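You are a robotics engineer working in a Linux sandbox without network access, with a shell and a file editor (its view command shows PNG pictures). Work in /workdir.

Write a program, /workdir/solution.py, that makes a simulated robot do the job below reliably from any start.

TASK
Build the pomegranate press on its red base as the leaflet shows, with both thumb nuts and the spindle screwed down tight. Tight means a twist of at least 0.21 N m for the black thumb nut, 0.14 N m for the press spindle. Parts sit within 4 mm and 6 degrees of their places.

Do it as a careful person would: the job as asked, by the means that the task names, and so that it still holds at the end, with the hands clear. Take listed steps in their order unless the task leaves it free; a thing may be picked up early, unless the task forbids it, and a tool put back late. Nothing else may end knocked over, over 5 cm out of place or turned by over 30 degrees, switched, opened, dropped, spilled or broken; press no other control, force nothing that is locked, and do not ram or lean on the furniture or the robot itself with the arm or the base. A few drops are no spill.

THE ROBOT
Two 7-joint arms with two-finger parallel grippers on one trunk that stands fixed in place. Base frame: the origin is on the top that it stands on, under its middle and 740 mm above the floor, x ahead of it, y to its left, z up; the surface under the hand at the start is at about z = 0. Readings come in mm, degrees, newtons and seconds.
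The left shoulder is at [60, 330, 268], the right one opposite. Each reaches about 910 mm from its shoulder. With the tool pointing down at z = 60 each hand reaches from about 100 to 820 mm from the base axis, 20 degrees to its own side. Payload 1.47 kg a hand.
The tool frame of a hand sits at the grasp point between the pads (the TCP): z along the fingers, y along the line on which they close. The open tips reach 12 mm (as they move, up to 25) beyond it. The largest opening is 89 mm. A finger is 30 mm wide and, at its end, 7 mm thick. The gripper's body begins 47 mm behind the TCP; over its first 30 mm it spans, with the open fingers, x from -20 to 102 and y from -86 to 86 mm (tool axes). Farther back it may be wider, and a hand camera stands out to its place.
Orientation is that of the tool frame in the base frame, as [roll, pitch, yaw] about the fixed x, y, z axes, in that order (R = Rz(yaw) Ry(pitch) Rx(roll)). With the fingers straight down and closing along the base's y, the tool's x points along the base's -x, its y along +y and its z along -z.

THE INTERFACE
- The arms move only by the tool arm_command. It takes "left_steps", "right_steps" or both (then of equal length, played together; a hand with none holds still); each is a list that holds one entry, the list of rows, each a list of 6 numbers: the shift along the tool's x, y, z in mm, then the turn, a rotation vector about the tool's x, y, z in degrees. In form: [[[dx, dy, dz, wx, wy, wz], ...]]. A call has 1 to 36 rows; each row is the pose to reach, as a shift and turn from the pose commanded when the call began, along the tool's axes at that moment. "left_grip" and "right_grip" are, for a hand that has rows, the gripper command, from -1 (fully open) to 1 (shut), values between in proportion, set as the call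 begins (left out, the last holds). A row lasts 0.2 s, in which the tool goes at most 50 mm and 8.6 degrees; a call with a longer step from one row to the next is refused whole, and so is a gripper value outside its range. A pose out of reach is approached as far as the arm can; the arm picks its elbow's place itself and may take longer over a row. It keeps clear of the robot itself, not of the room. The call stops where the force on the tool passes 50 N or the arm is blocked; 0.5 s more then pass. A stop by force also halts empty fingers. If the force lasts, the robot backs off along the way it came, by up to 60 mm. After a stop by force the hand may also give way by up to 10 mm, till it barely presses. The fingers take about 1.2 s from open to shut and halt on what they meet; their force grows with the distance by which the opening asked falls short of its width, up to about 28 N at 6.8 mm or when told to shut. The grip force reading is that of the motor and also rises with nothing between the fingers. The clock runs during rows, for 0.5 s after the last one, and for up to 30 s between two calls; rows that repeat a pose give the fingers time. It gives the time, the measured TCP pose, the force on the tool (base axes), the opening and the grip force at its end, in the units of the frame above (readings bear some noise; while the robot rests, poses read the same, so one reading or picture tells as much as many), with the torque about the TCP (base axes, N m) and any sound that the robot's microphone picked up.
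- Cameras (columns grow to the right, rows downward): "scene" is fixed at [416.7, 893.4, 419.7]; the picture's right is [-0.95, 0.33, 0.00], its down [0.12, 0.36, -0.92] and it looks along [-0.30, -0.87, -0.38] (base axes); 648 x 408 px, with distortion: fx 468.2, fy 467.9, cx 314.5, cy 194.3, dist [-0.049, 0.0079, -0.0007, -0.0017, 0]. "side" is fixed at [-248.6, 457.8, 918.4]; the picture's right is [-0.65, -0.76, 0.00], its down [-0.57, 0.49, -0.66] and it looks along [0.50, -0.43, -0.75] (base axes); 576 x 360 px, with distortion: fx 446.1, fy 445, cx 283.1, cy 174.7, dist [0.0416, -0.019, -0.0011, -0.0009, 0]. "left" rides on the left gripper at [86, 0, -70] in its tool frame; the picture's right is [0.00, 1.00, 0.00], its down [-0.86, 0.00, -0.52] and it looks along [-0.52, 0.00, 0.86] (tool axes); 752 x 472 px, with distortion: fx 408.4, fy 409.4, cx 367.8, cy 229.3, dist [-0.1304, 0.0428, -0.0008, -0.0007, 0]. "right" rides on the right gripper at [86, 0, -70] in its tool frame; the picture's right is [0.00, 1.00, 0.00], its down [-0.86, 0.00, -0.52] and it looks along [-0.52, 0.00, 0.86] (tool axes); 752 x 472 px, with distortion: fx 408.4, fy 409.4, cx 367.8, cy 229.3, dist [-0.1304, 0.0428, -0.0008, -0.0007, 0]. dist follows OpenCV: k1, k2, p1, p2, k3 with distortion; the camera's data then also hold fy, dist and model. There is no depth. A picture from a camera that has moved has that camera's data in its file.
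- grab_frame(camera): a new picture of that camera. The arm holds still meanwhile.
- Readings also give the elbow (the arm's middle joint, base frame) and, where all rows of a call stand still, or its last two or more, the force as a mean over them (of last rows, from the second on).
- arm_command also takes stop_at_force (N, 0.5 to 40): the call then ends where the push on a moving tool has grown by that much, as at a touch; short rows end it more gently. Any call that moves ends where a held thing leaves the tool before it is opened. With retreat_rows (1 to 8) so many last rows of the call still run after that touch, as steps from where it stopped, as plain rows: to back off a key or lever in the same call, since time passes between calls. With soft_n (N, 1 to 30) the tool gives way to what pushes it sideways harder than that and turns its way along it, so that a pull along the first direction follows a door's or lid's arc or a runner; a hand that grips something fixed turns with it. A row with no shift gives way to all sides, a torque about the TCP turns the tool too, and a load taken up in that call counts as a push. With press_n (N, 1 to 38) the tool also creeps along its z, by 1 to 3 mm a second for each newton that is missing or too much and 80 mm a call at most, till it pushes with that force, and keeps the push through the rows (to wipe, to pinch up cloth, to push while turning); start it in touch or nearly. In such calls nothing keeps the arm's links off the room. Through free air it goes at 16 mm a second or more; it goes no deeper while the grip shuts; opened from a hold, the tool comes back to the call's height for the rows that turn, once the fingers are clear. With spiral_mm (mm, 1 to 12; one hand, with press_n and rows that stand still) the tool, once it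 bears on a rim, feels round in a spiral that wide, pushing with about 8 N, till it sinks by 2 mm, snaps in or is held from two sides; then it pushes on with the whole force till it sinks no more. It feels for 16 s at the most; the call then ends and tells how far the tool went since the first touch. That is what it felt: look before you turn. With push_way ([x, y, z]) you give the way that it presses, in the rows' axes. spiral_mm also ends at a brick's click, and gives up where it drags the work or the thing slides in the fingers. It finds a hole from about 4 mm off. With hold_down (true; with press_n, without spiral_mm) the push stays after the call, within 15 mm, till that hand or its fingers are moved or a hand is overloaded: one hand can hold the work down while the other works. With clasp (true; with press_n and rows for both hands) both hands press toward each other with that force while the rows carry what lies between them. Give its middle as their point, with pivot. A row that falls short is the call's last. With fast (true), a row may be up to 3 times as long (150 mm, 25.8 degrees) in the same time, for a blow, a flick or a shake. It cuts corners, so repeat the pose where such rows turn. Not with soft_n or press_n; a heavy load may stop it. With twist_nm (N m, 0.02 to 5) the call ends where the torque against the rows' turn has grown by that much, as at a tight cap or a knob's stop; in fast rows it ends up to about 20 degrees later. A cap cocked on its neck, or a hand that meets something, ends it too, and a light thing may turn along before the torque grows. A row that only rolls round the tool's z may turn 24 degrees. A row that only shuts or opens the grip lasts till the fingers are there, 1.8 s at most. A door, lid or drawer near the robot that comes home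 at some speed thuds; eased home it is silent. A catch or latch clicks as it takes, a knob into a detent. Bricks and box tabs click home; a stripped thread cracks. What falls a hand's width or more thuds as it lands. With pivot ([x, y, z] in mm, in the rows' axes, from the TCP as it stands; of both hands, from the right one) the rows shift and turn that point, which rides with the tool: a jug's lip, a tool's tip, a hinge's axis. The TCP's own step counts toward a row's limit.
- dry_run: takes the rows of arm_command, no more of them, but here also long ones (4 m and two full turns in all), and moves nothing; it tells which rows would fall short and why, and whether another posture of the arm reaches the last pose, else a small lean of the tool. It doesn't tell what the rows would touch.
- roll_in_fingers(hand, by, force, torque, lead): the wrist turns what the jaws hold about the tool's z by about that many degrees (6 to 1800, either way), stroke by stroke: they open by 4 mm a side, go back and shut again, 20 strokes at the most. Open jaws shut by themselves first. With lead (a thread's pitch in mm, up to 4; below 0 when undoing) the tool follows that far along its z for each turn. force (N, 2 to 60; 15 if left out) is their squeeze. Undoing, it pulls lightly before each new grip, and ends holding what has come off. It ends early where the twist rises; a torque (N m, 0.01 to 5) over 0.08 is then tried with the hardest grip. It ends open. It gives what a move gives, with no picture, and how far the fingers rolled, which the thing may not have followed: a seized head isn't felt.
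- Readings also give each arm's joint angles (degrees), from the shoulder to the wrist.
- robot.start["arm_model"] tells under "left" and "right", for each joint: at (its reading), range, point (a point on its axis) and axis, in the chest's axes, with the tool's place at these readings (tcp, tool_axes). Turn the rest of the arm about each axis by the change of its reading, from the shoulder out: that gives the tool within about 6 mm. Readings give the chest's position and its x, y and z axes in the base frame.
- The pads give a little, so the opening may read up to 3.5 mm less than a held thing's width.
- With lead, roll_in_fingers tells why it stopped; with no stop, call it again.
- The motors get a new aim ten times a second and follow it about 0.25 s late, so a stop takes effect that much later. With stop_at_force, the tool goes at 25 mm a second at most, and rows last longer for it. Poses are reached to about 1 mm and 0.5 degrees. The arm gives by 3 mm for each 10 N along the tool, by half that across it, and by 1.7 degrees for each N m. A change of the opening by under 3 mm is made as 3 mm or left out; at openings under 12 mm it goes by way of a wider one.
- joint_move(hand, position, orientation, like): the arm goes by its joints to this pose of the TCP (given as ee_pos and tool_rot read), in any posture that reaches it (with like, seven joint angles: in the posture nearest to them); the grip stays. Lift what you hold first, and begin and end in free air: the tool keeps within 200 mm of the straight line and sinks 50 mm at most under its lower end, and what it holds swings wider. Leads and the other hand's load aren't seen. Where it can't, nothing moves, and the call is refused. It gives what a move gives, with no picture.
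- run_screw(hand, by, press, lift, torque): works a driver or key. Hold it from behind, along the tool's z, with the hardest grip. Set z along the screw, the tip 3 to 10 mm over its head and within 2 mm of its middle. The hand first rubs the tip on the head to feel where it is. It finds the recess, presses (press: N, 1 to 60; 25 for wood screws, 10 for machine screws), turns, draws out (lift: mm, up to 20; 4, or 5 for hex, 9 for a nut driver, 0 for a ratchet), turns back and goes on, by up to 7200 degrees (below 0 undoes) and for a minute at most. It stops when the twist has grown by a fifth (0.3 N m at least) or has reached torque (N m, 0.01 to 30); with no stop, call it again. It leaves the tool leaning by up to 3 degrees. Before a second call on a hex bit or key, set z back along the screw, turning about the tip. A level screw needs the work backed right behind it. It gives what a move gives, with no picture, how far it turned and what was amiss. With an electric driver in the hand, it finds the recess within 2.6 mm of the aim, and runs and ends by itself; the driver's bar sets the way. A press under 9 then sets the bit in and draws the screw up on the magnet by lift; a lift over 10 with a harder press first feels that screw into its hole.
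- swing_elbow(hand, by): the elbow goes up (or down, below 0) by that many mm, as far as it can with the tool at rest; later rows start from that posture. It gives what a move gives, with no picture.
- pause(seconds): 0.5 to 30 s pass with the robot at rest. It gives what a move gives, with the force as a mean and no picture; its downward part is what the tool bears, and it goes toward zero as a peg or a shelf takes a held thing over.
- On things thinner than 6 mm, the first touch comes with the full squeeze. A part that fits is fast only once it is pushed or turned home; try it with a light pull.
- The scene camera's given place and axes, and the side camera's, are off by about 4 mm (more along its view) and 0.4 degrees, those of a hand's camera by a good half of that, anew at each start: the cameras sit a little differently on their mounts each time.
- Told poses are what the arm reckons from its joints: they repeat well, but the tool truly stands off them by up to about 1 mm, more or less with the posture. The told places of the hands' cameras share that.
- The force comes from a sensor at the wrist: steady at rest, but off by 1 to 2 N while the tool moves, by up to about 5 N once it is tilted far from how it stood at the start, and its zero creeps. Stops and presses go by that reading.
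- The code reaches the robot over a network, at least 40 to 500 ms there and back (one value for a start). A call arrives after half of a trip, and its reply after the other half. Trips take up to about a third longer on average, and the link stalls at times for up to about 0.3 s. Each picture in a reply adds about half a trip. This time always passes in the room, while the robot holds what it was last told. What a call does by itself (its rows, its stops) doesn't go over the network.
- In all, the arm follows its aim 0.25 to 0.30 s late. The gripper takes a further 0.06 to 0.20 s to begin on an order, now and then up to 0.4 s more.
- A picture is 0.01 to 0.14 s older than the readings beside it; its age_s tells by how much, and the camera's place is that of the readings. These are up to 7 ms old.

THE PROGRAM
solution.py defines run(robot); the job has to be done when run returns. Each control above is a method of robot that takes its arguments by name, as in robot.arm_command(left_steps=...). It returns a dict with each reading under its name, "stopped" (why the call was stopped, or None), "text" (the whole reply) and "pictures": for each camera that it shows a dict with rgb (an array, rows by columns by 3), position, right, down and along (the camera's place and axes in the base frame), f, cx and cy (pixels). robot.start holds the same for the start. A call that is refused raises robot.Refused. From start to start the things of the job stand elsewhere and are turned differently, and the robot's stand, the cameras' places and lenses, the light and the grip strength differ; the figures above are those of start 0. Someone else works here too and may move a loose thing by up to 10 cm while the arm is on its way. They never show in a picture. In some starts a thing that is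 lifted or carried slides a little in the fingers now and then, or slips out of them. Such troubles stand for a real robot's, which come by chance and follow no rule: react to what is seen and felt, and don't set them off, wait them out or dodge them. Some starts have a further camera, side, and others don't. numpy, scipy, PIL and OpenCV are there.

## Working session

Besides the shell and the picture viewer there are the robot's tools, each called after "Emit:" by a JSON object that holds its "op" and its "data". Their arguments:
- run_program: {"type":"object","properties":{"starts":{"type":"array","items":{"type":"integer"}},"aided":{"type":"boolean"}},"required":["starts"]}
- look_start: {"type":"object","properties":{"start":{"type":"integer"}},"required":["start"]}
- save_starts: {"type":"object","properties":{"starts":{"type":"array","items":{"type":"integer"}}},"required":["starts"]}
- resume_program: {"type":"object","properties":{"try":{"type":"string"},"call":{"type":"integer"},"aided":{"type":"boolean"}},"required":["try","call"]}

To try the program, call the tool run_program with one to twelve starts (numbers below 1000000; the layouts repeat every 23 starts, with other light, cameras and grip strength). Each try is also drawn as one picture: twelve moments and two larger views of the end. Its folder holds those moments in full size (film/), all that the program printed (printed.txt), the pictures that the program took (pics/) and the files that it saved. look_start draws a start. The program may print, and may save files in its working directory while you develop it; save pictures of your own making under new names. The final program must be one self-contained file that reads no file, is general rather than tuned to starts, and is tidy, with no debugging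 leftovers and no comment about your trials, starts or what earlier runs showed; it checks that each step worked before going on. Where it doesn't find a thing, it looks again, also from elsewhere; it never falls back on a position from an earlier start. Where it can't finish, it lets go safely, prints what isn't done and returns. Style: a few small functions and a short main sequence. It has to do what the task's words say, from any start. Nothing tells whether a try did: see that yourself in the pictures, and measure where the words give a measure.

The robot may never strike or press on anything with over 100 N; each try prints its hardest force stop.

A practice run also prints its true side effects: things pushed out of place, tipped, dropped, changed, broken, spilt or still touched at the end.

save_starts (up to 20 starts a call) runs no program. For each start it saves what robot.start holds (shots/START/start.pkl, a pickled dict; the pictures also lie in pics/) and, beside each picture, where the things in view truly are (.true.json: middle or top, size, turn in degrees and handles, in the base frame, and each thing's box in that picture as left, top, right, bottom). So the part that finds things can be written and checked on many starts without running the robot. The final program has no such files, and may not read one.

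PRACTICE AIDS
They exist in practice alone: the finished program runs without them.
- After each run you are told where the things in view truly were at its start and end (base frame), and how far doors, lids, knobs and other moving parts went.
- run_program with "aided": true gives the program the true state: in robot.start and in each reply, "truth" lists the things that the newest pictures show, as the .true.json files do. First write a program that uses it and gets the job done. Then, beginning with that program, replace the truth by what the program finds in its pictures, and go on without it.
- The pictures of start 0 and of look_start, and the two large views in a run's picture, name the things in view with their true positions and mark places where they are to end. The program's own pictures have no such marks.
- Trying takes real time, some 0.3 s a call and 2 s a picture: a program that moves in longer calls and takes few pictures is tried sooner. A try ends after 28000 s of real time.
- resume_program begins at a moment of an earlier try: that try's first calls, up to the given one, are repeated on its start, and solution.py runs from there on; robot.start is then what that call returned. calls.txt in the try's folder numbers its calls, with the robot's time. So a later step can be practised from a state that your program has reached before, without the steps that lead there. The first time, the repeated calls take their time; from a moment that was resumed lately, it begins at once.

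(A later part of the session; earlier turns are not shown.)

Emit:
{"op": "run_program", "data": {"starts": [7,18,20,1,3,4,6,8,10,11,12,13], "aided": true}}

```text
start 7: the program ran to its end; ended at 2210 s after 1136 calls; force stops 0; side effects: none; picture: runs/027_start7/film.png
truly, at the start (base frame, mm): red press base middle [256.0, 90.0, 97.0], turned -101.0 degrees; steel juice beaker middle [99.0, -224.0, 26.0], turned -173.0 degrees; black spacer middle [376.0, -198.0, 42.0], turned 178.0 degrees; brass spacer middle [372.0, -304.0, 48.0], turned 178.0 degrees; black spacer middle [374.0, -251.0, 42.0], turned 178.0 degrees; brass spacer middle [370.0, -357.0, 48.0], turned 178.0 degrees; funnel bridge middle [257.0, 358.0, 18.0], turned -32.0 degrees; white drip spout middle [276.0, -214.0, 34.0], turned 178.0 degrees; seed basket middle [95.0, 77.0, 25.0], turned 151.0 degrees; wooden plunger middle [90.0, 161.0, 17.0], turned -177.0 degrees; red crossbar middle [213.0, 285.0, 21.0], turned -32.0 degrees; black thumb nut middle [375.0, 212.0, 9.0], turned 177.0 degrees; black thumb nut middle [376.0, 77.0, 9.0], turned 177.0 degrees; press spindle middle [271.0, -329.0, 46.0], turned -92.0 degrees; steel mill crown middle [365.0, 500.0, 25.0], turned -180.0 degrees; leaflet middle [518.0, 153.0, 133.0], turned -93.0 degrees
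truly, at the end (base frame, mm): red press base middle [256.0, 90.0, 97.0], turned -101.0 degrees; steel juice beaker middle [255.0, 90.0, 46.0], turned -93.0 degrees; black spacer middle [271.0, 167.0, 53.0], turned 37.0 degrees; brass spacer middle [270.0, 167.0, 133.0], turned 177.0 degrees; black spacer middle [241.0, 13.0, 53.0], turned 36.0 degrees; brass spacer middle [241.0, 14.0, 133.0], turned 119.0 degrees; funnel bridge middle [256.0, 91.0, 90.0], turned -101.0 degrees; white drip spout middle [256.0, 91.0, 91.0], turned 118.0 degrees; seed basket middle [256.0, 91.0, 124.0], turned 50.0 degrees; wooden plunger middle [256.0, 91.0, 148.0], turned -165.0 degrees; red crossbar middle [256.0, 91.0, 179.0], turned -101.0 degrees; black thumb nut middle [270.0, 167.0, 195.0], turned 67.0 degrees; black thumb nut middle [241.0, 14.0, 195.0], turned -162.0 degrees; press spindle middle [256.0, 91.0, 193.0], turned 110.0 degrees; rock salt jar middle [270.0, 595.0, 74.0], turned -180.0 degrees; peppercorn jar middle [365.0, 595.0, 74.0], turned -180.0 degrees
juice beaker: in place
black spacer: in place
black spacer: in place
DROP funnel bridge
funnel bridge: carrying it was stopped
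funnel bridge: lifting it was stopped
funnel bridge: something is in the way of the hand
funnel bridge: something is in the way of the hand
funnel bridge: in place
drip spout: in place
seed basket: in place
plunger: in place
brass spacer: in place
brass spacer: in place
crossbar: in place
thumb nut: in place
thumb nut: in place
DROP spindle
spindle: carrying it was stopped
spindle: in place
The press is built.

start 18: the program ran to its end; ended at 1719 s after 972 calls; force stops 0; side effects: none; picture: runs/027_start18/film.png
truly, at the start (base frame, mm): red press base middle [270.0, 128.0, 97.0], turned -93.0 degrees; steel juice beaker middle [66.0, -145.0, 26.0], turned 167.0 degrees; black spacer middle [351.0, -200.0, 42.0], turned -174.0 degrees; brass spacer middle [361.0, -305.0, 48.0], turned -174.0 degrees; black spacer middle [356.0, -253.0, 42.0], turned -174.0 degrees; brass spacer middle [366.0, -358.0, 48.0], turned -174.0 degrees; funnel bridge middle [270.0, 370.0, 18.0], turned -2.0 degrees; white drip spout middle [253.0, -229.0, 34.0], turned -174.0 degrees; seed basket middle [127.0, 52.0, 25.0], turned 171.0 degrees; wooden plunger middle [91.0, 180.0, 17.0], turned -167.0 degrees; red crossbar middle [267.0, 285.0, 21.0], turned -2.0 degrees; black thumb nut middle [369.0, 209.0, 9.0], turned 169.0 degrees; black thumb nut middle [367.0, 158.0, 9.0], turned 169.0 degrees; press spindle middle [264.0, -344.0, 46.0], turned -84.0 degrees; leaflet middle [518.0, 105.0, 133.0], turned -88.0 degrees; steel mill crown middle [365.0, 500.0, 25.0], turned 180.0 degrees
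truly, at the end (base frame, mm): red press base middle [271.0, 128.0, 97.0], turned -93.0 degrees; steel juice beaker middle [271.0, 129.0, 46.0], turned 147.0 degrees; black spacer middle [274.0, 206.0, 53.0], turned 44.0 degrees; brass spacer middle [275.0, 206.0, 133.0], turned 173.0 degrees; black spacer middle [265.0, 50.0, 53.0], turned 43.0 degrees; brass spacer middle [265.0, 50.0, 133.0], turned 138.0 degrees; funnel bridge middle [270.0, 129.0, 90.0], turned -93.0 degrees; white drip spout middle [270.0, 128.0, 91.0], turned 39.0 degrees; seed basket middle [270.0, 128.0, 124.0], turned 167.0 degrees; wooden plunger middle [270.0, 128.0, 148.0], turned 79.0 degrees; red crossbar middle [271.0, 129.0, 179.0], turned -94.0 degrees; black thumb nut middle [275.0, 206.0, 195.0], turned -136.0 degrees; black thumb nut middle [266.0, 50.0, 195.0], turned -58.0 degrees; press spindle middle [271.0, 129.0, 193.0], turned 107.0 degrees; rock salt jar middle [270.0, 595.0, 74.0], turned 180.0 degrees; peppercorn jar middle [365.0, 595.0, 74.0], turned 180.0 degrees
juice beaker: something is in the way over the press
juice beaker: in place
black spacer: in place
black spacer: in place
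funnel bridge: in place
DROP drip spout
drip spout: carrying it was stopped
drip spout: in place
seed basket: in place
plunger: in place
brass spacer: in place
brass spacer: in place
DROP crossbar
crossbar: carrying it was stopped
crossbar: in place
thumb nut: in place
thumb nut: in place
spindle: in place
The press is built.

start 20: the program crashed; ended at 3831 s after 1494 calls; force stops 4, the hardest at 55 N; side effects: none; picture: runs/027_start20/film.png
truly, at the start (base frame, mm): red press base middle [232.0, 113.0, 97.0], turned -91.0 degrees; steel juice beaker middle [216.0, -255.0, 26.0], turned 163.0 degrees; black spacer middle [422.0, -210.0, 42.0], turned -178.0 degrees; brass spacer middle [426.0, -315.0, 48.0], turned -178.0 degrees; black spacer middle [424.0, -262.0, 42.0], turned -178.0 degrees; brass spacer middle [428.0, -368.0, 48.0], turned -178.0 degrees; funnel bridge middle [358.0, 416.0, 18.0], turned 2.0 degrees; white drip spout middle [323.0, -233.0, 34.0], turned -178.0 degrees; seed basket middle [104.0, 35.0, 25.0], turned -162.0 degrees; wooden plunger middle [101.0, 184.0, 17.0], turned -150.0 degrees; red crossbar middle [362.0, 331.0, 21.0], turned 2.0 degrees; black thumb nut middle [340.0, 195.0, 9.0], turned 178.0 degrees; black thumb nut middle [348.0, 128.0, 9.0], turned 159.0 degrees; press spindle middle [327.0, -348.0, 46.0], turned -88.0 degrees; steel mill crown middle [365.0, 500.0, 25.0], turned 180.0 degrees; leaflet middle [516.0, 49.0, 133.0], turned -93.0 degrees
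truly, at the end (base frame, mm): red press base middle [232.0, 113.0, 97.0], turned -91.0 degrees; steel juice beaker middle [233.0, 113.0, 46.0], turned -127.0 degrees; black spacer middle [233.0, 191.0, 53.0], turned -130.0 degrees; brass spacer middle [234.0, 191.0, 133.0], turned -173.0 degrees; black spacer middle [231.0, 35.0, 53.0], turned 32.0 degrees; brass spacer middle [231.0, 35.0, 133.0], turned -49.0 degrees; funnel bridge middle [233.0, 113.0, 90.0], turned -91.0 degrees; white drip spout middle [234.0, 112.0, 91.0], turned -9.0 degrees; seed basket middle [234.0, 112.0, 124.0], turned -173.0 degrees; wooden plunger middle [234.0, 112.0, 148.0], turned 180.0 degrees; red crossbar middle [233.0, 112.0, 179.0], turned -91.0 degrees; black thumb nut middle [233.0, 191.0, 195.0], turned -73.0 degrees; black thumb nut middle [231.0, 35.0, 195.0], turned -80.0 degrees; press spindle middle [491.0, -175.0, 10.0], turned 121.0 degrees; leaflet middle [533.0, 45.0, 133.0], turned -89.0 degrees; rock salt jar middle [270.0, 595.0, 74.0], turned 180.0 degrees
juice beaker: in place
black spacer: in place
black spacer: in place
funnel bridge: in place
drip spout: in place
DROP seed basket
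seed basket: carrying it was stopped
seed basket: in place
plunger: in place
brass spacer: in place
brass spacer: in place
crossbar: in place
thumb nut: in place
thumb nut: in place
DROP spindle
spindle: carrying it was stopped
spindle: it is not where it was
spindle: something is in the way of the hand
spindle: the right arm did not get where it was sent
spindle: it is not in sight
spindle: it is not in sight
spindle: the right arm did not get where it was sent
spindle: it is not in sight
spindle: it is not in sight
spindle: the right arm did not get where it was sent
spindle: it is not in sight
spindle: it is not in sight
spindle: the right arm did not get where it was sent
spindle: it is not in sight
Traceback (most recent call last):
  File "solution.py", line 1510, in run
    try: _run(robot)
         ~~~~^^^^^^^
  File "solution.py", line 1542, in _run
    _run0(robot)
    ~~~~~^^^^^^^
  File "solution.py", line 1446, in run
    while bench.todo and fit_part(bench, bench.todo[0]):
                         ~~~~~~~~^^^^^^^^^^^^^^^^^^^^^^
  File "solution.py", line 1428, in fit_part
    bench.seek(step.shape, views)
    ~~~~~~~~~~^^^^^^^^^^^^^^^^^^^
  File "solution.py", line 956, in seek
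    if not self.examine(shape, [*(part.pose for part in moved), *islice(spots, 3)]):
           ~~~~~~~~~~~~^^^^^^^^^^^^^^^^^^^^^^^^^^^^^^^^^^^^^^^^^^^^^^^^^^^^^^^^^^^^
  File "solution.py", line 938, in examine
    views = self.look_round(spot)
  File "solution.py", line 930, in look_round
    arm.jump(T)
    ~~~~~~~~^^^
  File "solution.py", line 795, in jump
    go(P)
    ~~^^^
  File "solution.py", line 1477, in g
    w = _who(); r = f(*a, **k); after(w, r, *a, **k); return r
                                ~~~~~^^^^^^^^^^^^^^^
  File "solution.py", line 1480, in <lambda>
    _wrap(Arm, 'move_joints', lambda w, r, s, *a, **k: _show(s, 'joints ' + w))
                                                       ~~~~~^^^^^^^^^^^^^^^^^^
  File "solution.py", line 1469, in _show
    if r['t'] > 3800: raise SystemError('too long')
                      ^^^^^^^^^^^^^^^^^^^^^^^^^^^^^
SystemError: too long

start 1: the program ran to its end; ended at 3408 s after 1142 calls; force stops 0; side effects: none; picture: runs/027_start1/film.png
truly, at the start (base frame, mm): red press base middle [255.0, 122.0, 97.0], turned -90.0 degrees; steel juice beaker middle [77.0, -190.0, 26.0], turned -153.0 degrees; black spacer middle [427.0, -211.0, 42.0], turned 179.0 degrees; brass spacer middle [424.0, -317.0, 48.0], turned 179.0 degrees; black spacer middle [425.0, -264.0, 42.0], turned 179.0 degrees; brass spacer middle [423.0, -370.0, 48.0], turned 179.0 degrees; funnel bridge middle [314.0, 406.0, 18.0], turned 0.0 degrees; white drip spout middle [326.0, -228.0, 34.0], turned 179.0 degrees; seed basket middle [197.0, -32.0, 25.0], turned -173.0 degrees; wooden plunger middle [115.0, 58.0, 17.0], turned -170.0 degrees; red crossbar middle [315.0, 321.0, 21.0], turned 0.0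 degrees; black thumb nut middle [377.0, 151.0, 9.0], turned 162.0 degrees; black thumb nut middle [376.0, 37.0, 9.0], turned -160.0 degrees; press spindle middle [324.0, -343.0, 46.0], turned -91.0 degrees; leaflet middle [523.0, 99.0, 133.0], turned -91.0 degrees; bar rest middle [315.0, 366.0, 7.0], turned 0.0 degrees
truly, at the end (base frame, mm): red press base middle [255.0, 122.0, 97.0], turned -90.0 degrees; steel juice beaker middle [255.0, 123.0, 46.0], turned -124.0 degrees; black spacer middle [256.0, 201.0, 53.0], turned 29.0 degrees; brass spacer middle [424.0, -317.0, 48.0], turned 179.0 degrees; black spacer middle [254.0, 45.0, 53.0], turned 39.0 degrees; brass spacer middle [423.0, -370.0, 48.0], turned 179.0 degrees; funnel bridge middle [256.0, 122.0, 90.0], turned -90.0 degrees; white drip spout middle [255.0, 122.0, 91.0], turned -102.0 degrees; seed basket middle [256.0, 122.0, 124.0], turned 146.0 degrees; wooden plunger middle [-88.0, 82.0, 17.0], turned 146.0 degrees; red crossbar middle [315.0, 321.0, 21.0], turned 0.0 degrees; black thumb nut middle [377.0, 151.0, 9.0], turned 162.0 degrees; black thumb nut middle [376.0, 37.0, 9.0], turned -160.0 degrees; press spindle middle [324.0, -343.0, 46.0], turned -91.0 degrees; rock salt jar middle [270.0, 595.0, 74.0], turned 180.0 degrees; peppercorn jar middle [365.0, 595.0, 74.0], turned 180.0 degrees
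juice beaker: in place
black spacer: in place
black spacer: in place
funnel bridge: in place
drip spout: in place
seed basket: in place
DROP plunger
plunger: carrying it was stopped
plunger: it is not in sight
plunger: something is in the way of the hand
plunger: it is not in sight
plunger: there is no room for the hand
plunger: it is not in sight
plunger: it is not in sight
plunger: there is no room for the hand
plunger: something is in the way of the hand
plunger: it is not in sight
plunger: there is no room for the hand
plunger: something is in the way of the hand
plunger: it is not where it was
plunger: there is no room for the hand
plunger: something is in the way of the hand
plunger: it is not in sight
Not done: plunger, brass spacer, brass spacer, crossbar, thumb nut, thumb nut, spindle

start 3: the program ran to its end; ended at 1754 s after 985 calls; force stops 0; side effects: none; picture: runs/027_start3/film.png
truly, at the start (base frame, mm): red press base middle [308.0, 170.0, 97.0], turned -101.0 degrees; steel juice beaker middle [106.0, -70.0, 26.0], turned -170.0 degrees; black spacer middle [448.0, -162.0, 42.0], turned -175.0 degrees; brass spacer middle [457.0, -268.0, 48.0], turned -175.0 degrees; black spacer middle [453.0, -215.0, 42.0], turned -175.0 degrees; brass spacer middle [461.0, -321.0, 48.0], turned -175.0 degrees; funnel bridge middle [227.0, 440.0, 18.0], turned 9.0 degrees; white drip spout middle [350.0, -191.0, 34.0], turned -175.0 degrees; seed basket middle [164.0, 84.0, 25.0], turned -170.0 degrees; wooden plunger middle [155.0, 200.0, 17.0], turned 144.0 degrees; red crossbar middle [240.0, 356.0, 21.0], turned 9.0 degrees; black thumb nut middle [415.0, 220.0, 9.0], turned -180.0 degrees; black thumb nut middle [415.0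, 150.0, 9.0], turned -180.0 degrees; press spindle middle [360.0, -305.0, 46.0], turned -85.0 degrees; steel mill crown middle [415.0, 550.0, 25.0], turned -180.0 degrees; steel mill crown middle [320.0, 550.0, 25.0], turned -180.0 degrees
truly, at the end (base frame, mm): red press base middle [308.0, 170.0, 97.0], turned -101.0 degrees; steel juice beaker middle [307.0, 170.0, 46.0], turned -111.0 degrees; black spacer middle [323.0, 247.0, 53.0], turned 36.0 degrees; brass spacer middle [322.0, 247.0, 133.0], turned 165.0 degrees; black spacer middle [293.0, 94.0, 53.0], turned 36.0 degrees; brass spacer middle [293.0, 94.0, 133.0], turned -74.0 degrees; funnel bridge middle [308.0, 171.0, 90.0], turned -101.0 degrees; white drip spout middle [307.0, 171.0, 91.0], turned -56.0 degrees; seed basket middle [308.0, 171.0, 124.0], turned 93.0 degrees; wooden plunger middle [307.0, 171.0, 148.0], turned 152.0 degrees; red crossbar middle [307.0, 170.0, 179.0], turned 79.0 degrees; black thumb nut middle [322.0, 247.0, 195.0], turned -50.0 degrees; black thumb nut middle [293.0, 94.0, 195.0], turned -170.0 degrees; press spindle middle [307.0, 170.0, 193.0], turned 99.0 degrees; rock salt jar middle [320.0, 645.0, 74.0], turned -180.0 degrees; steel mill crown middle [320.0, 550.0, 25.0], turned -180.0 degrees
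juice beaker: in place
black spacer: in place
black spacer: in place
DROP funnel bridge
funnel bridge: carrying it was stopped
funnel bridge: in place
drip spout: in place
seed basket: it is not where it was
seed basket: in place
plunger: in place
brass spacer: in place
DROP brass spacer
brass spacer: carrying it was stopped
brass spacer: in place
crossbar: in place
thumb nut: in place
thumb nut: in place
spindle: in place
The press is built.

start 4: the program ran to its end; ended at 1735 s after 945 calls; force stops 0; side effects: none; picture: runs/027_start4/film.png
truly, at the start (base frame, mm): red press base middle [242.0, 111.0, 97.0], turned -86.0 degrees; steel juice beaker middle [101.0, -116.0, 26.0], turned -165.0 degrees; black spacer middle [384.0, -210.0, 42.0], turned -173.0 degrees; brass spacer middle [396.0, -316.0, 48.0], turned -173.0 degrees; black spacer middle [390.0, -263.0, 42.0], turned -173.0 degrees; brass spacer middle [403.0, -368.0, 48.0], turned -173.0 degrees; funnel bridge middle [248.0, 393.0, 18.0], turned -1.0 degrees; white drip spout middle [287.0, -242.0, 34.0], turned -173.0 degrees; seed basket middle [99.0, 27.0, 25.0], turned -164.0 degrees; wooden plunger middle [97.0, 124.0, 17.0], turned 151.0 degrees; red crossbar middle [246.0, 308.0, 21.0], turned -1.0 degrees; black thumb nut middle [369.0, 215.0, 9.0], turned -167.0 degrees; black thumb nut middle [374.0, 65.0, 9.0], turned 153.0 degrees; press spindle middle [301.0, -356.0, 46.0], turned -83.0 degrees; leaflet middle [529.0, 89.0, 133.0], turned -90.0 degrees; steel mill crown middle [365.0, 500.0, 25.0], turned 180.0 degrees
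truly, at the end (base frame, mm): red press base middle [242.0, 111.0, 97.0], turned -86.0 degrees; steel juice beaker middle [241.0, 111.0, 46.0], turned 139.0 degrees; black spacer middle [236.0, 188.0, 53.0], turned 51.0 degrees; brass spacer middle [236.0, 188.0, 133.0], turned -168.0 degrees; black spacer middle [248.0, 33.0, 53.0], turned 50.0 degrees; brass spacer middle [247.0, 33.0, 133.0], turned 147.0 degrees; funnel bridge middle [242.0, 110.0, 90.0], turned -86.0 degrees; white drip spout middle [242.0, 110.0, 91.0], turned -5.0 degrees; seed basket middle [243.0, 110.0, 124.0], turned 110.0 degrees; wooden plunger middle [243.0, 109.0, 148.0], turned -64.0 degrees; red crossbar middle [241.0, 111.0, 179.0], turned 94.0 degrees; black thumb nut middle [236.0, 188.0, 195.0], turned 58.0 degrees; black thumb nut middle [247.0, 33.0, 195.0], turned -4.0 degrees; press spindle middle [241.0, 111.0, 192.0], turned -66.0 degrees; rock salt jar middle [270.0, 595.0, 74.0], turned 180.0 degrees; peppercorn jar middle [365.0, 595.0, 74.0], turned 180.0 degrees
juice beaker: in place
black spacer: in place
black spacer: in place
funnel bridge: in place
DROP drip spout
drip spout: carrying it was stopped
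drip spout: in place
seed basket: in place
plunger: in place
brass spacer: in place
brass spacer: in place
crossbar: in place
thumb nut: in place
thumb nut: in place
DROP spindle
spindle: carrying it was stopped
spindle: in place
The press is built.

start 6: the program ran to its end; ended at 3161 s after 1229 calls; force stops 0; side effects: none; picture: runs/027_start6/film.png
truly, at the start (base frame, mm): red press base middle [256.0, 89.0, 97.0], turned -94.0 degrees; steel juice beaker middle [65.0, -158.0, 26.0], turned 141.0 degrees; black spacer middle [364.0, -203.0, 42.0], turned 176.0 degrees; brass spacer middle [357.0, -309.0, 48.0], turned 176.0 degrees; black spacer middle [360.0, -256.0, 42.0], turned 176.0 degrees; brass spacer middle [353.0, -361.0, 48.0], turned 176.0 degrees; funnel bridge middle [219.0, 395.0, 18.0], turned 17.0 degrees; white drip spout middle [263.0, -216.0, 34.0], turned 176.0 degrees; seed basket middle [145.0, -7.0, 25.0], turned 173.0 degrees; wooden plunger middle [89.0, 106.0, 17.0], turned 169.0 degrees; red crossbar middle [244.0, 313.0, 21.0], turned 17.0 degrees; black thumb nut middle [360.0, 225.0, 9.0], turned -147.0 degrees; black thumb nut middle [380.0, 71.0, 9.0], turned 169.0 degrees; press spindle middle [255.0, -331.0, 46.0], turned -94.0 degrees; leaflet middle [518.0, 135.0, 133.0], turned -90.0 degrees; press parts board middle [299.0, -279.0, 20.0], turned -94.0 degrees
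truly, at the end (base frame, mm): red press base middle [256.0, 89.0, 97.0], turned -94.0 degrees; steel juice beaker middle [255.0, 89.0, 46.0], turned 147.0 degrees; black spacer middle [260.0, 167.0, 53.0], turned 43.0 degrees; brass spacer middle [261.0, 167.0, 133.0], turned 114.0 degrees; black spacer middle [251.0, 11.0, 53.0], turned 43.0 degrees; brass spacer middle [250.0, 11.0, 133.0], turned 124.0 degrees; funnel bridge middle [256.0, 89.0, 90.0], turned -93.0 degrees; white drip spout middle [256.0, 89.0, 91.0], turned -147.0 degrees; seed basket middle [256.0, 89.0, 124.0], turned 77.0 degrees; wooden plunger middle [256.0, 89.0, 148.0], turned -54.0 degrees; red crossbar middle [325.0, 211.0, 7.0], turned -38.0 degrees; black thumb nut middle [362.0, 225.0, 9.0], turned -148.0 degrees; black thumb nut middle [380.0, 71.0, 9.0], turned 169.0 degrees; press spindle middle [255.0, -331.0, 46.0], turned -94.0 degrees; rock salt jar middle [270.0, 595.0, 74.0], turned 180.0 degrees; mill parts board middle [145.0, 935.0, 10.0], turned -90.0 degrees
juice beaker: in place
black spacer: in place
black spacer: in place
funnel bridge: in place
drip spout: in place
DROP seed basket
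seed basket: carrying it was stopped
seed basket: in place
plunger: in place
brass spacer: in place
brass spacer: in place
DROP crossbar
crossbar: carrying it was stopped
crossbar: something is in the way of the hand
crossbar: something is in the way of the hand
crossbar: something is in the way of the hand
crossbar: something is in the way of the hand
crossbar: something is in the way of the hand
crossbar: something is in the way of the hand
crossbar: something is in the way of the hand
crossbar: something is in the way of the hand
crossbar: something is in the way of the hand
crossbar: something is in the way of the hand
crossbar: something is in the way of the hand
crossbar: something is in the way of the hand
crossbar: something is in the way of the hand
crossbar: something is in the way of the hand
crossbar: something is in the way of the hand
Not done: crossbar, thumb nut, thumb nut, spindle

start 8: the program ran to its end; ended at 2849 s after 1130 calls; force stops 0; side effects: none; picture: runs/027_start8/film.png
truly, at the start (base frame, mm): red press base middle [240.0, 94.0, 97.0], turned -97.0 degrees; steel juice beaker middle [109.0, -200.0, 26.0], turned -159.0 degrees; black spacer middle [384.0, -208.0, 42.0], turned -173.0 degrees; brass spacer middle [397.0, -313.0, 48.0], turned -173.0 degrees; black spacer middle [391.0, -261.0, 42.0], turned -173.0 degrees; brass spacer middle [404.0, -366.0, 48.0], turned -173.0 degrees; funnel bridge middle [328.0, 359.0, 18.0], turned -6.0 degrees; white drip spout middle [288.0, -240.0, 34.0], turned -173.0 degrees; seed basket middle [101.0, 48.0, 25.0], turned 175.0 degrees; wooden plunger middle [102.0, 155.0, 17.0], turned 167.0 degrees; red crossbar middle [319.0, 274.0, 21.0], turned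 -6.0 degrees; black thumb nut middle [354.0, 199.0, 9.0], turned 158.0 degrees; black thumb nut middle [344.0, 128.0, 9.0], turned -168.0 degrees; press spindle middle [302.0, -355.0, 46.0], turned -83.0 degrees; leaflet middle [524.0, 50.0, 133.0], turned -90.0 degrees; bar rest middle [324.0, 319.0, 7.0], turned -6.0 degrees
truly, at the end (base frame, mm): red press base middle [240.0, 94.0, 97.0], turned -97.0 degrees; steel juice beaker middle [241.0, 96.0, 46.0], turned -98.0 degrees; black spacer middle [249.0, 172.0, 53.0], turned 41.0 degrees; brass spacer middle [397.0, -313.0, 48.0], turned -173.0 degrees; black spacer middle [231.0, 17.0, 53.0], turned 41.0 degrees; brass spacer middle [404.0, -366.0, 48.0], turned -173.0 degrees; funnel bridge middle [240.0, 95.0, 90.0], turned -97.0 degrees; white drip spout middle [240.0, 96.0, 91.0], turned -60.0 degrees; seed basket middle [240.0, 96.0, 124.0], turned 59.0 degrees; wooden plunger middle [78.0, 242.0, 17.0], turned -172.0 degrees; red crossbar middle [319.0, 274.0, 21.0], turned -6.0 degrees; black thumb nut middle [354.0, 199.0, 9.0], turned 158.0 degrees; black thumb nut middle [344.0, 128.0, 9.0], turned -168.0 degrees; press spindle middle [302.0, -355.0, 46.0], turned -83.0 degrees; rock salt jar middle [270.0, 595.0, 74.0], turned 180.0 degrees; peppercorn jar middle [365.0, 595.0, 74.0], turned 180.0 degrees
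juice beaker: carrying it was stopped
juice beaker: in place
black spacer: in place
black spacer: in place
funnel bridge: in place
drip spout: in place
seed basket: in place
DROP plunger
plunger: carrying it was stopped
plunger: something is in the way of the hand
plunger: something is in the way of the hand
plunger: it is not in sight
plunger: something is in the way of the hand
plunger: something is in the way of the hand
plunger: something is in the way of the hand
plunger: something is in the way of the hand
plunger: something is in the way of the hand
plunger: it is not in sight
plunger: something is in the way of the hand
plunger: something is in the way of the hand
plunger: it is not in sight
plunger: something is in the way of the hand
plunger: something is in the way of the hand
plunger: it is not in sight
Not done: plunger, brass spacer, brass spacer, crossbar, thumb nut, thumb nut, spindle

start 10: the program crashed; ended at 3801 s after 1736 calls; force stops 0; side effects: pp spout is still touched; picture: runs/027_start10/film.png
truly, at the start (base frame, mm): red press base middle [375.0, 130.0, 97.0], turned -90.0 degrees; steel juice beaker middle [146.0, -74.0, 26.0], turned -156.0 degrees; black spacer middle [484.0, -221.0, 42.0], turned 176.0 degrees; brass spacer middle [477.0, -327.0, 48.0], turned 176.0 degrees; black spacer middle [481.0, -274.0, 42.0], turned 176.0 degrees; brass spacer middle [474.0, -380.0, 48.0], turned 176.0 degrees; funnel bridge middle [393.0, 411.0, 18.0], turned -1.0 degrees; white drip spout middle [383.0, -235.0, 34.0], turned 176.0 degrees; seed basket middle [202.0, 58.0, 25.0], turned 176.0 degrees; wooden plunger middle [199.0, 187.0, 17.0], turned 142.0 degrees; red crossbar middle [392.0, 326.0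, 21.0], turned -1.0 degrees; black thumb nut middle [475.0, 206.0, 9.0], turned -166.0 degrees; black thumb nut middle [481.0, 105.0, 9.0], turned -168.0 degrees; press spindle middle [376.0, -350.0, 46.0], turned -94.0 degrees; leaflet middle [614.0, 88.0, 133.0], turned -90.0 degrees; bar rest middle [393.0, 371.0, 7.0], turned -1.0 degrees
truly, at the end (base frame, mm): red press base middle [375.0, 130.0, 97.0], turned -90.0 degrees; steel juice beaker middle [374.0, 131.0, 49.0], turned 132.0 degrees; black spacer middle [375.0, 208.0, 53.0], turned 8.0 degrees; brass spacer middle [477.0, -327.0, 48.0], turned 176.0 degrees; black spacer middle [375.0, 52.0, 53.0], turned 137.0 degrees; brass spacer middle [474.0, -380.0, 48.0], turned 176.0 degrees; funnel bridge middle [375.0, 131.0, 90.0], turned -90.0 degrees; white drip spout middle [268.0, 51.0, 22.0], turned -66.0 degrees; seed basket middle [200.0, 59.0, 25.0], turned 175.0 degrees; wooden plunger middle [199.0, 187.0, 17.0], turned 142.0 degrees; red crossbar middle [392.0, 326.0, 21.0], turned -1.0 degrees; black thumb nut middle [475.0, 206.0, 9.0], turned -166.0 degrees; black thumb nut middle [481.0, 105.0, 9.0], turned -168.0 degrees; press spindle middle [376.0, -350.0, 46.0], turned -94.0 degrees; leaflet middle [614.0, 88.0, 133.0], turned -90.0 degrees; bar rest middle [393.0, 371.0, 7.0], turned -1.0 degrees
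juice beaker: lifting it was stopped
juice beaker: something is in the way of the hand
juice beaker: it is not in sight
juice beaker: it is not in sight
juice beaker: it is not in sight
juice beaker: in place
black spacer: in place
DROP black spacer
black spacer: carrying it was stopped
black spacer: lifting it was stopped
black spacer: in place
funnel bridge: in place
drip spout: it does not go into its place
drip spout: it does not go into its place
drip spout: it does not go into its place
drip spout: it does not go into its place
drip spout: it does not go into its place
drip spout: carrying it was stopped
drip spout: it has shifted in the fingers
drip spout: it has shifted in the fingers
Traceback (most recent call last):
  File "solution.py", line 1510, in run
    try: _run(robot)
         ~~~~^^^^^^^
  File "solution.py", line 1542, in _run
    _run0(robot)
    ~~~~~^^^^^^^
  File "solution.py", line 1446, in run
    while bench.todo and fit_part(bench, bench.todo[0]):
                         ~~~~~~~~^^^^^^^^^^^^^^^^^^^^^^
  File "solution.py", line 1430, in fit_part
    job.run()
    ~~~~~~~^^
  File "solution.py", line 1389, in run
    self.take()
    ~~~~~~~~~^^
  File "solution.py", line 1169, in take
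    arm.grip(0)
    ~~~~~~~~^^^
  File "solution.py", line 800, in grip
    self.follow([self.aim], **{f'{self.side}_grip': float(np.clip(1 - 2 * opening / 89, -1, 1))})
    ~~~~~~~~~~~^^^^^^^^^^^^^^^^^^^^^^^^^^^^^^^^^^^^^^^^^^^^^^^^^^^^^^^^^^^^^^^^^^^^^^^^^^^^^^^^^^
  File "solution.py", line 1477, in g
    w = _who(); r = f(*a, **k); after(w, r, *a, **k); return r
                                ~~~~~^^^^^^^^^^^^^^^
  File "solution.py", line 1479, in <lambda>
    _wrap(Arm, 'follow', lambda w, r, s, *a, **k: _show(s, w))
                                                  ~~~~~^^^^^^
  File "solution.py", line 1469, in _show
    if r['t'] > 3800: raise SystemError('too long')
                      ^^^^^^^^^^^^^^^^^^^^^^^^^^^^^
SystemError: too long

start 11: the program crashed; ended at 3802 s after 2281 calls; force stops 0; side effects: none; picture: runs/027_start11/film.png
truly, at the start (base frame, mm): red press base middle [267.0, 111.0, 97.0], turned -89.0 degrees; steel juice beaker middle [29.0, -147.0, 26.0], turned -167.0 degrees; black spacer middle [412.0, -225.0, 42.0], turned 174.0 degrees; brass spacer middle [400.0, -331.0, 48.0], turned 174.0 degrees; black spacer middle [406.0, -278.0, 42.0], turned 174.0 degrees; brass spacer middle [394.0, -383.0, 48.0], turned 174.0 degrees; funnel bridge middle [308.0, 378.0, 18.0], turned 3.0 degrees; white drip spout middle [310.0, -234.0, 34.0], turned 174.0 degrees; seed basket middle [219.0, -51.0, 25.0], turned -147.0 degrees; wooden plunger middle [145.0, 131.0, 17.0], turned -166.0 degrees; red crossbar middle [313.0, 293.0, 21.0], turned 3.0 degrees; black thumb nut middle [378.0, 221.0, 9.0], turned -154.0 degrees; black thumb nut middle [381.0, 55.0, 9.0], turned 153.0 degrees; press spindle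 middle [298.0, -349.0, 46.0], turned -96.0 degrees; leaflet middle [524.0, 66.0, 133.0], turned -89.0 degrees; bar rest middle [311.0, 338.0, 7.0], turned 3.0 degrees
truly, at the end (base frame, mm): red press base middle [267.0, 111.0, 97.0], turned -89.0 degrees; steel juice beaker middle [267.0, 111.0, 46.0], turned 14.0 degrees; black spacer middle [265.0, 190.0, 53.0], turned 48.0 degrees; brass spacer middle [266.0, 189.0, 133.0], turned 175.0 degrees; black spacer middle [268.0, 33.0, 53.0], turned 48.0 degrees; brass spacer middle [269.0, 33.0, 133.0], turned 129.0 degrees; funnel bridge middle [267.0, 111.0, 90.0], turned -89.0 degrees; white drip spout middle [267.0, 111.0, 91.0], turned -105.0 degrees; seed basket middle [267.0, 111.0, 124.0], turned -116.0 degrees; wooden plunger middle [267.0, 111.0, 148.0], turned 84.0 degrees; red crossbar middle [267.0, 111.0, 179.0], turned -89.0 degrees; black thumb nut middle [265.0, 189.0, 195.0], turned -43.0 degrees; black thumb nut middle [268.0, 33.0, 195.0], turned -5.0 degrees; press spindle middle [294.0, -347.0, 46.0], turned -93.0 degrees; bar rest middle [288.0, 323.0, 7.0], turned -4.0 degrees; steel mill crown middle [365.0, 500.0, 25.0], turned 180.0 degrees
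juice beaker: in place
black spacer: in place
black spacer: in place
DROP funnel bridge
funnel bridge: carrying it was stopped
funnel bridge: in place
drip spout: in place
seed basket: in place
plunger: in place
brass spacer: in place
brass spacer: in place
DROP crossbar
crossbar: carrying it was stopped
crossbar: in place
thumb nut: in place
thumb nut: in place
spindle: it does not go into its place
spindle: it does not go into its place
spindle: it does not go into its place
spindle: it does not go into its place
spindle: it does not go into its place
spindle: it does not go into its place
spindle: it does not go into its place
spindle: it does not go into its place
spindle: it does not go into its place
spindle: it does not go into its place
spindle: it does not go into its place
spindle: it does not go into its place
spindle: it does not go into its place
spindle: it does not go into its place
spindle: it does not go into its place
Traceback (most recent call last):
  File "solution.py", line 1510, in run
    try: _run(robot)
         ~~~~^^^^^^^
  File "solution.py", line 1542, in _run
    _run0(robot)
    ~~~~~^^^^^^^
  File "solution.py", line 1446, in run
    while bench.todo and fit_part(bench, bench.todo[0]):
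                         ~~~~~~~~^^^^^^^^^^^^^^^^^^^^^^
  File "solution.py", line 1425, in fit_part
    views = bench.survey(max(0, troubles - 1))
  File "solution.py", line 905, in survey
    arm.jump(pointing_down(x + dx, y + dy, 300, yaw, 25))
    ~~~~~~~~^^^^^^^^^^^^^^^^^^^^^^^^^^^^^^^^^^^^^^^^^^^^^
  File "solution.py", line 795, in jump
    go(P)
    ~~^^^
  File "solution.py", line 1477, in g
    w = _who(); r = f(*a, **k); after(w, r, *a, **k); return r
                                ~~~~~^^^^^^^^^^^^^^^
  File "solution.py", line 1480, in <lambda>
    _wrap(Arm, 'move_joints', lambda w, r, s, *a, **k: _show(s, 'joints ' + w))
                                                       ~~~~~^^^^^^^^^^^^^^^^^^
  File "solution.py", line 1469, in _show
    if r['t'] > 3800: raise SystemError('too long')
                      ^^^^^^^^^^^^^^^^^^^^^^^^^^^^^
SystemError: too long

start 12: the program ran to its end; ended at 1992 s after 989 calls; force stops 0; side effects: none; picture: runs/027_start12/film.png
truly, at the start (base frame, mm): red press base middle [297.0, 148.0, 97.0], turned -96.0 degrees; steel juice beaker middle [107.0, -158.0, 26.0], turned -154.0 degrees; black spacer middle [423.0, -176.0, 42.0], turned 176.0 degrees; brass spacer middle [415.0, -282.0, 48.0], turned 176.0 degrees; black spacer middle [419.0, -229.0, 42.0], turned 176.0 degrees; brass spacer middle [411.0, -335.0, 48.0], turned 176.0 degrees; funnel bridge middle [260.0, 438.0, 18.0], turned -17.0 degrees; white drip spout middle [322.0, -189.0, 34.0], turned 176.0 degrees; seed basket middle [119.0, 125.0, 25.0], turned -157.0 degrees; wooden plunger middle [149.0, 206.0, 17.0], turned 171.0 degrees; red crossbar middle [235.0, 357.0, 21.0], turned -17.0 degrees; black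 thumb nut middle [374.0, 310.0, 9.0], turned 167.0 degrees; black thumb nut middle [408.0, 119.0, 9.0], turned 154.0 degrees; press spindle middle [313.0, -303.0, 46.0], turned -94.0 degrees; steel mill crown middle [415.0, 550.0, 25.0], turned 180.0 degrees; steel mill crown middle [320.0, 550.0, 25.0], turned 180.0 degrees
truly, at the end (base frame, mm): red press base middle [297.0, 148.0, 97.0], turned -96.0 degrees; steel juice beaker middle [297.0, 148.0, 46.0], turned -151.0 degrees; black spacer middle [306.0, 226.0, 53.0], turned 41.0 degrees; brass spacer middle [306.0, 226.0, 133.0], turned -44.0 degrees; black spacer middle [288.0, 71.0, 53.0], turned 41.0 degrees; brass spacer middle [288.0, 71.0, 133.0], turned 119.0 degrees; funnel bridge middle [298.0, 148.0, 90.0], turned -96.0 degrees; white drip spout middle [298.0, 148.0, 91.0], turned 148.0 degrees; seed basket middle [299.0, 147.0, 124.0], turned -34.0 degrees; wooden plunger middle [299.0, 146.0, 148.0], turned -74.0 degrees; red crossbar middle [298.0, 149.0, 179.0], turned 83.0 degrees; black thumb nut middle [306.0, 226.0, 195.0], turned -147.0 degrees; black thumb nut middle [289.0, 71.0, 195.0], turned -4.0 degrees; press spindle middle [298.0, 149.0, 193.0], turned 104.0 degrees; rock salt jar middle [320.0, 645.0, 74.0], turned 180.0 degrees; steel mill crown middle [320.0, 550.0, 25.0], turned 180.0 degrees
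juice beaker: in place
black spacer: in place
black spacer: in place
funnel bridge: in place
DROP drip spout
drip spout: carrying it was stopped
drip spout: in place
seed basket: in place
plunger: in place
DROP brass spacer
brass spacer: carrying it was stopped
brass spacer: in place
brass spacer: in place
crossbar: in place
thumb nut: in place
thumb nut: in place
spindle: in place
The press is built.

start 13: the program ran to its end; ended at 2475 s after 972 calls; force stops 0; side effects: none; picture: runs/027_start13/film.png
truly, at the start (base frame, mm): red press base middle [253.0, 86.0, 97.0], turned -91.0 degrees; steel juice beaker middle [62.0, -222.0, 26.0], turned -154.0 degrees; black spacer middle [360.0, -207.0, 42.0], turned 179.0 degrees; brass spacer middle [359.0, -313.0, 48.0], turned 179.0 degrees; black spacer middle [360.0, -260.0, 42.0], turned 179.0 degrees; brass spacer middle [359.0, -366.0, 48.0], turned 179.0 degrees; funnel bridge middle [326.0, 374.0, 18.0], turned 0.0 degrees; white drip spout middle [260.0, -226.0, 34.0], turned 179.0 degrees; seed basket middle [116.0, 0.0, 25.0], turned -162.0 degrees; wooden plunger middle [164.0, 248.0, 17.0], turned 161.0 degrees; red crossbar middle [326.0, 289.0, 21.0], turned 0.0 degrees; black thumb nut middle [362.0, 201.0, 9.0], turned -175.0 degrees; black thumb nut middle [399.0, 149.0, 9.0], turned -162.0 degrees; press spindle middle [259.0, -341.0, 46.0], turned -91.0 degrees; leaflet middle [532.0, 45.0, 133.0], turned -90.0 degrees; steel mill crown middle [365.0, 500.0, 25.0], turned 180.0 degrees
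truly, at the end (base frame, mm): red press base middle [253.0, 86.0, 97.0], turned -91.0 degrees; steel juice beaker middle [253.0, 87.0, 46.0], turned -55.0 degrees; black spacer middle [254.0, 165.0, 53.0], turned 48.0 degrees; brass spacer middle [359.0, -313.0, 48.0], turned 179.0 degrees; black spacer middle [252.0, 9.0, 53.0], turned 40.0 degrees; brass spacer middle [359.0, -366.0, 48.0], turned 179.0 degrees; funnel bridge middle [254.0, 86.0, 90.0], turned -91.0 degrees; white drip spout middle [254.0, 87.0, 91.0], turned -142.0 degrees; seed basket middle [254.0, 87.0, 124.0], turned 113.0 degrees; wooden plunger middle [213.0, 146.0, 37.0], turned -89.0 degrees; red crossbar middle [326.0, 289.0, 21.0], turned 0.0 degrees; black thumb nut middle [362.0, 201.0, 9.0], turned -175.0 degrees; black thumb nut middle [399.0, 149.0, 9.0], turned -162.0 degrees; press spindle middle [259.0, -341.0, 46.0], turned -91.0 degrees; rock salt jar middle [270.0, 595.0, 74.0], turned 180.0 degrees; peppercorn jar middle [365.0, 595.0, 74.0], turned 180.0 degrees
juice beaker: in place
black spacer: in place
black spacer: in place
funnel bridge: in place
drip spout: in place
DROP seed basket
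seed basket: carrying it was stopped
seed basket: in place
DROP plunger
plunger: carrying it was stopped
plunger: something is in the way of the hand
plunger: something is in the way of the hand
plunger: there is no room for the hand
plunger: there is no room for the hand
plunger: there is no room for the hand
plunger: there is no room for the hand
plunger: something is in the way of the hand
plunger: there is no room for the hand
plunger: there is no room for the hand
plunger: there is no room for the hand
plunger: there is no room for the hand
plunger: there is no room for the hand
plunger: there is no room for the hand
plunger: something is in the way of the hand
plunger: there is no room for the hand
Not done: plunger, brass spacer, brass spacer, crossbar, thumb nut, thumb nut, spindle
```

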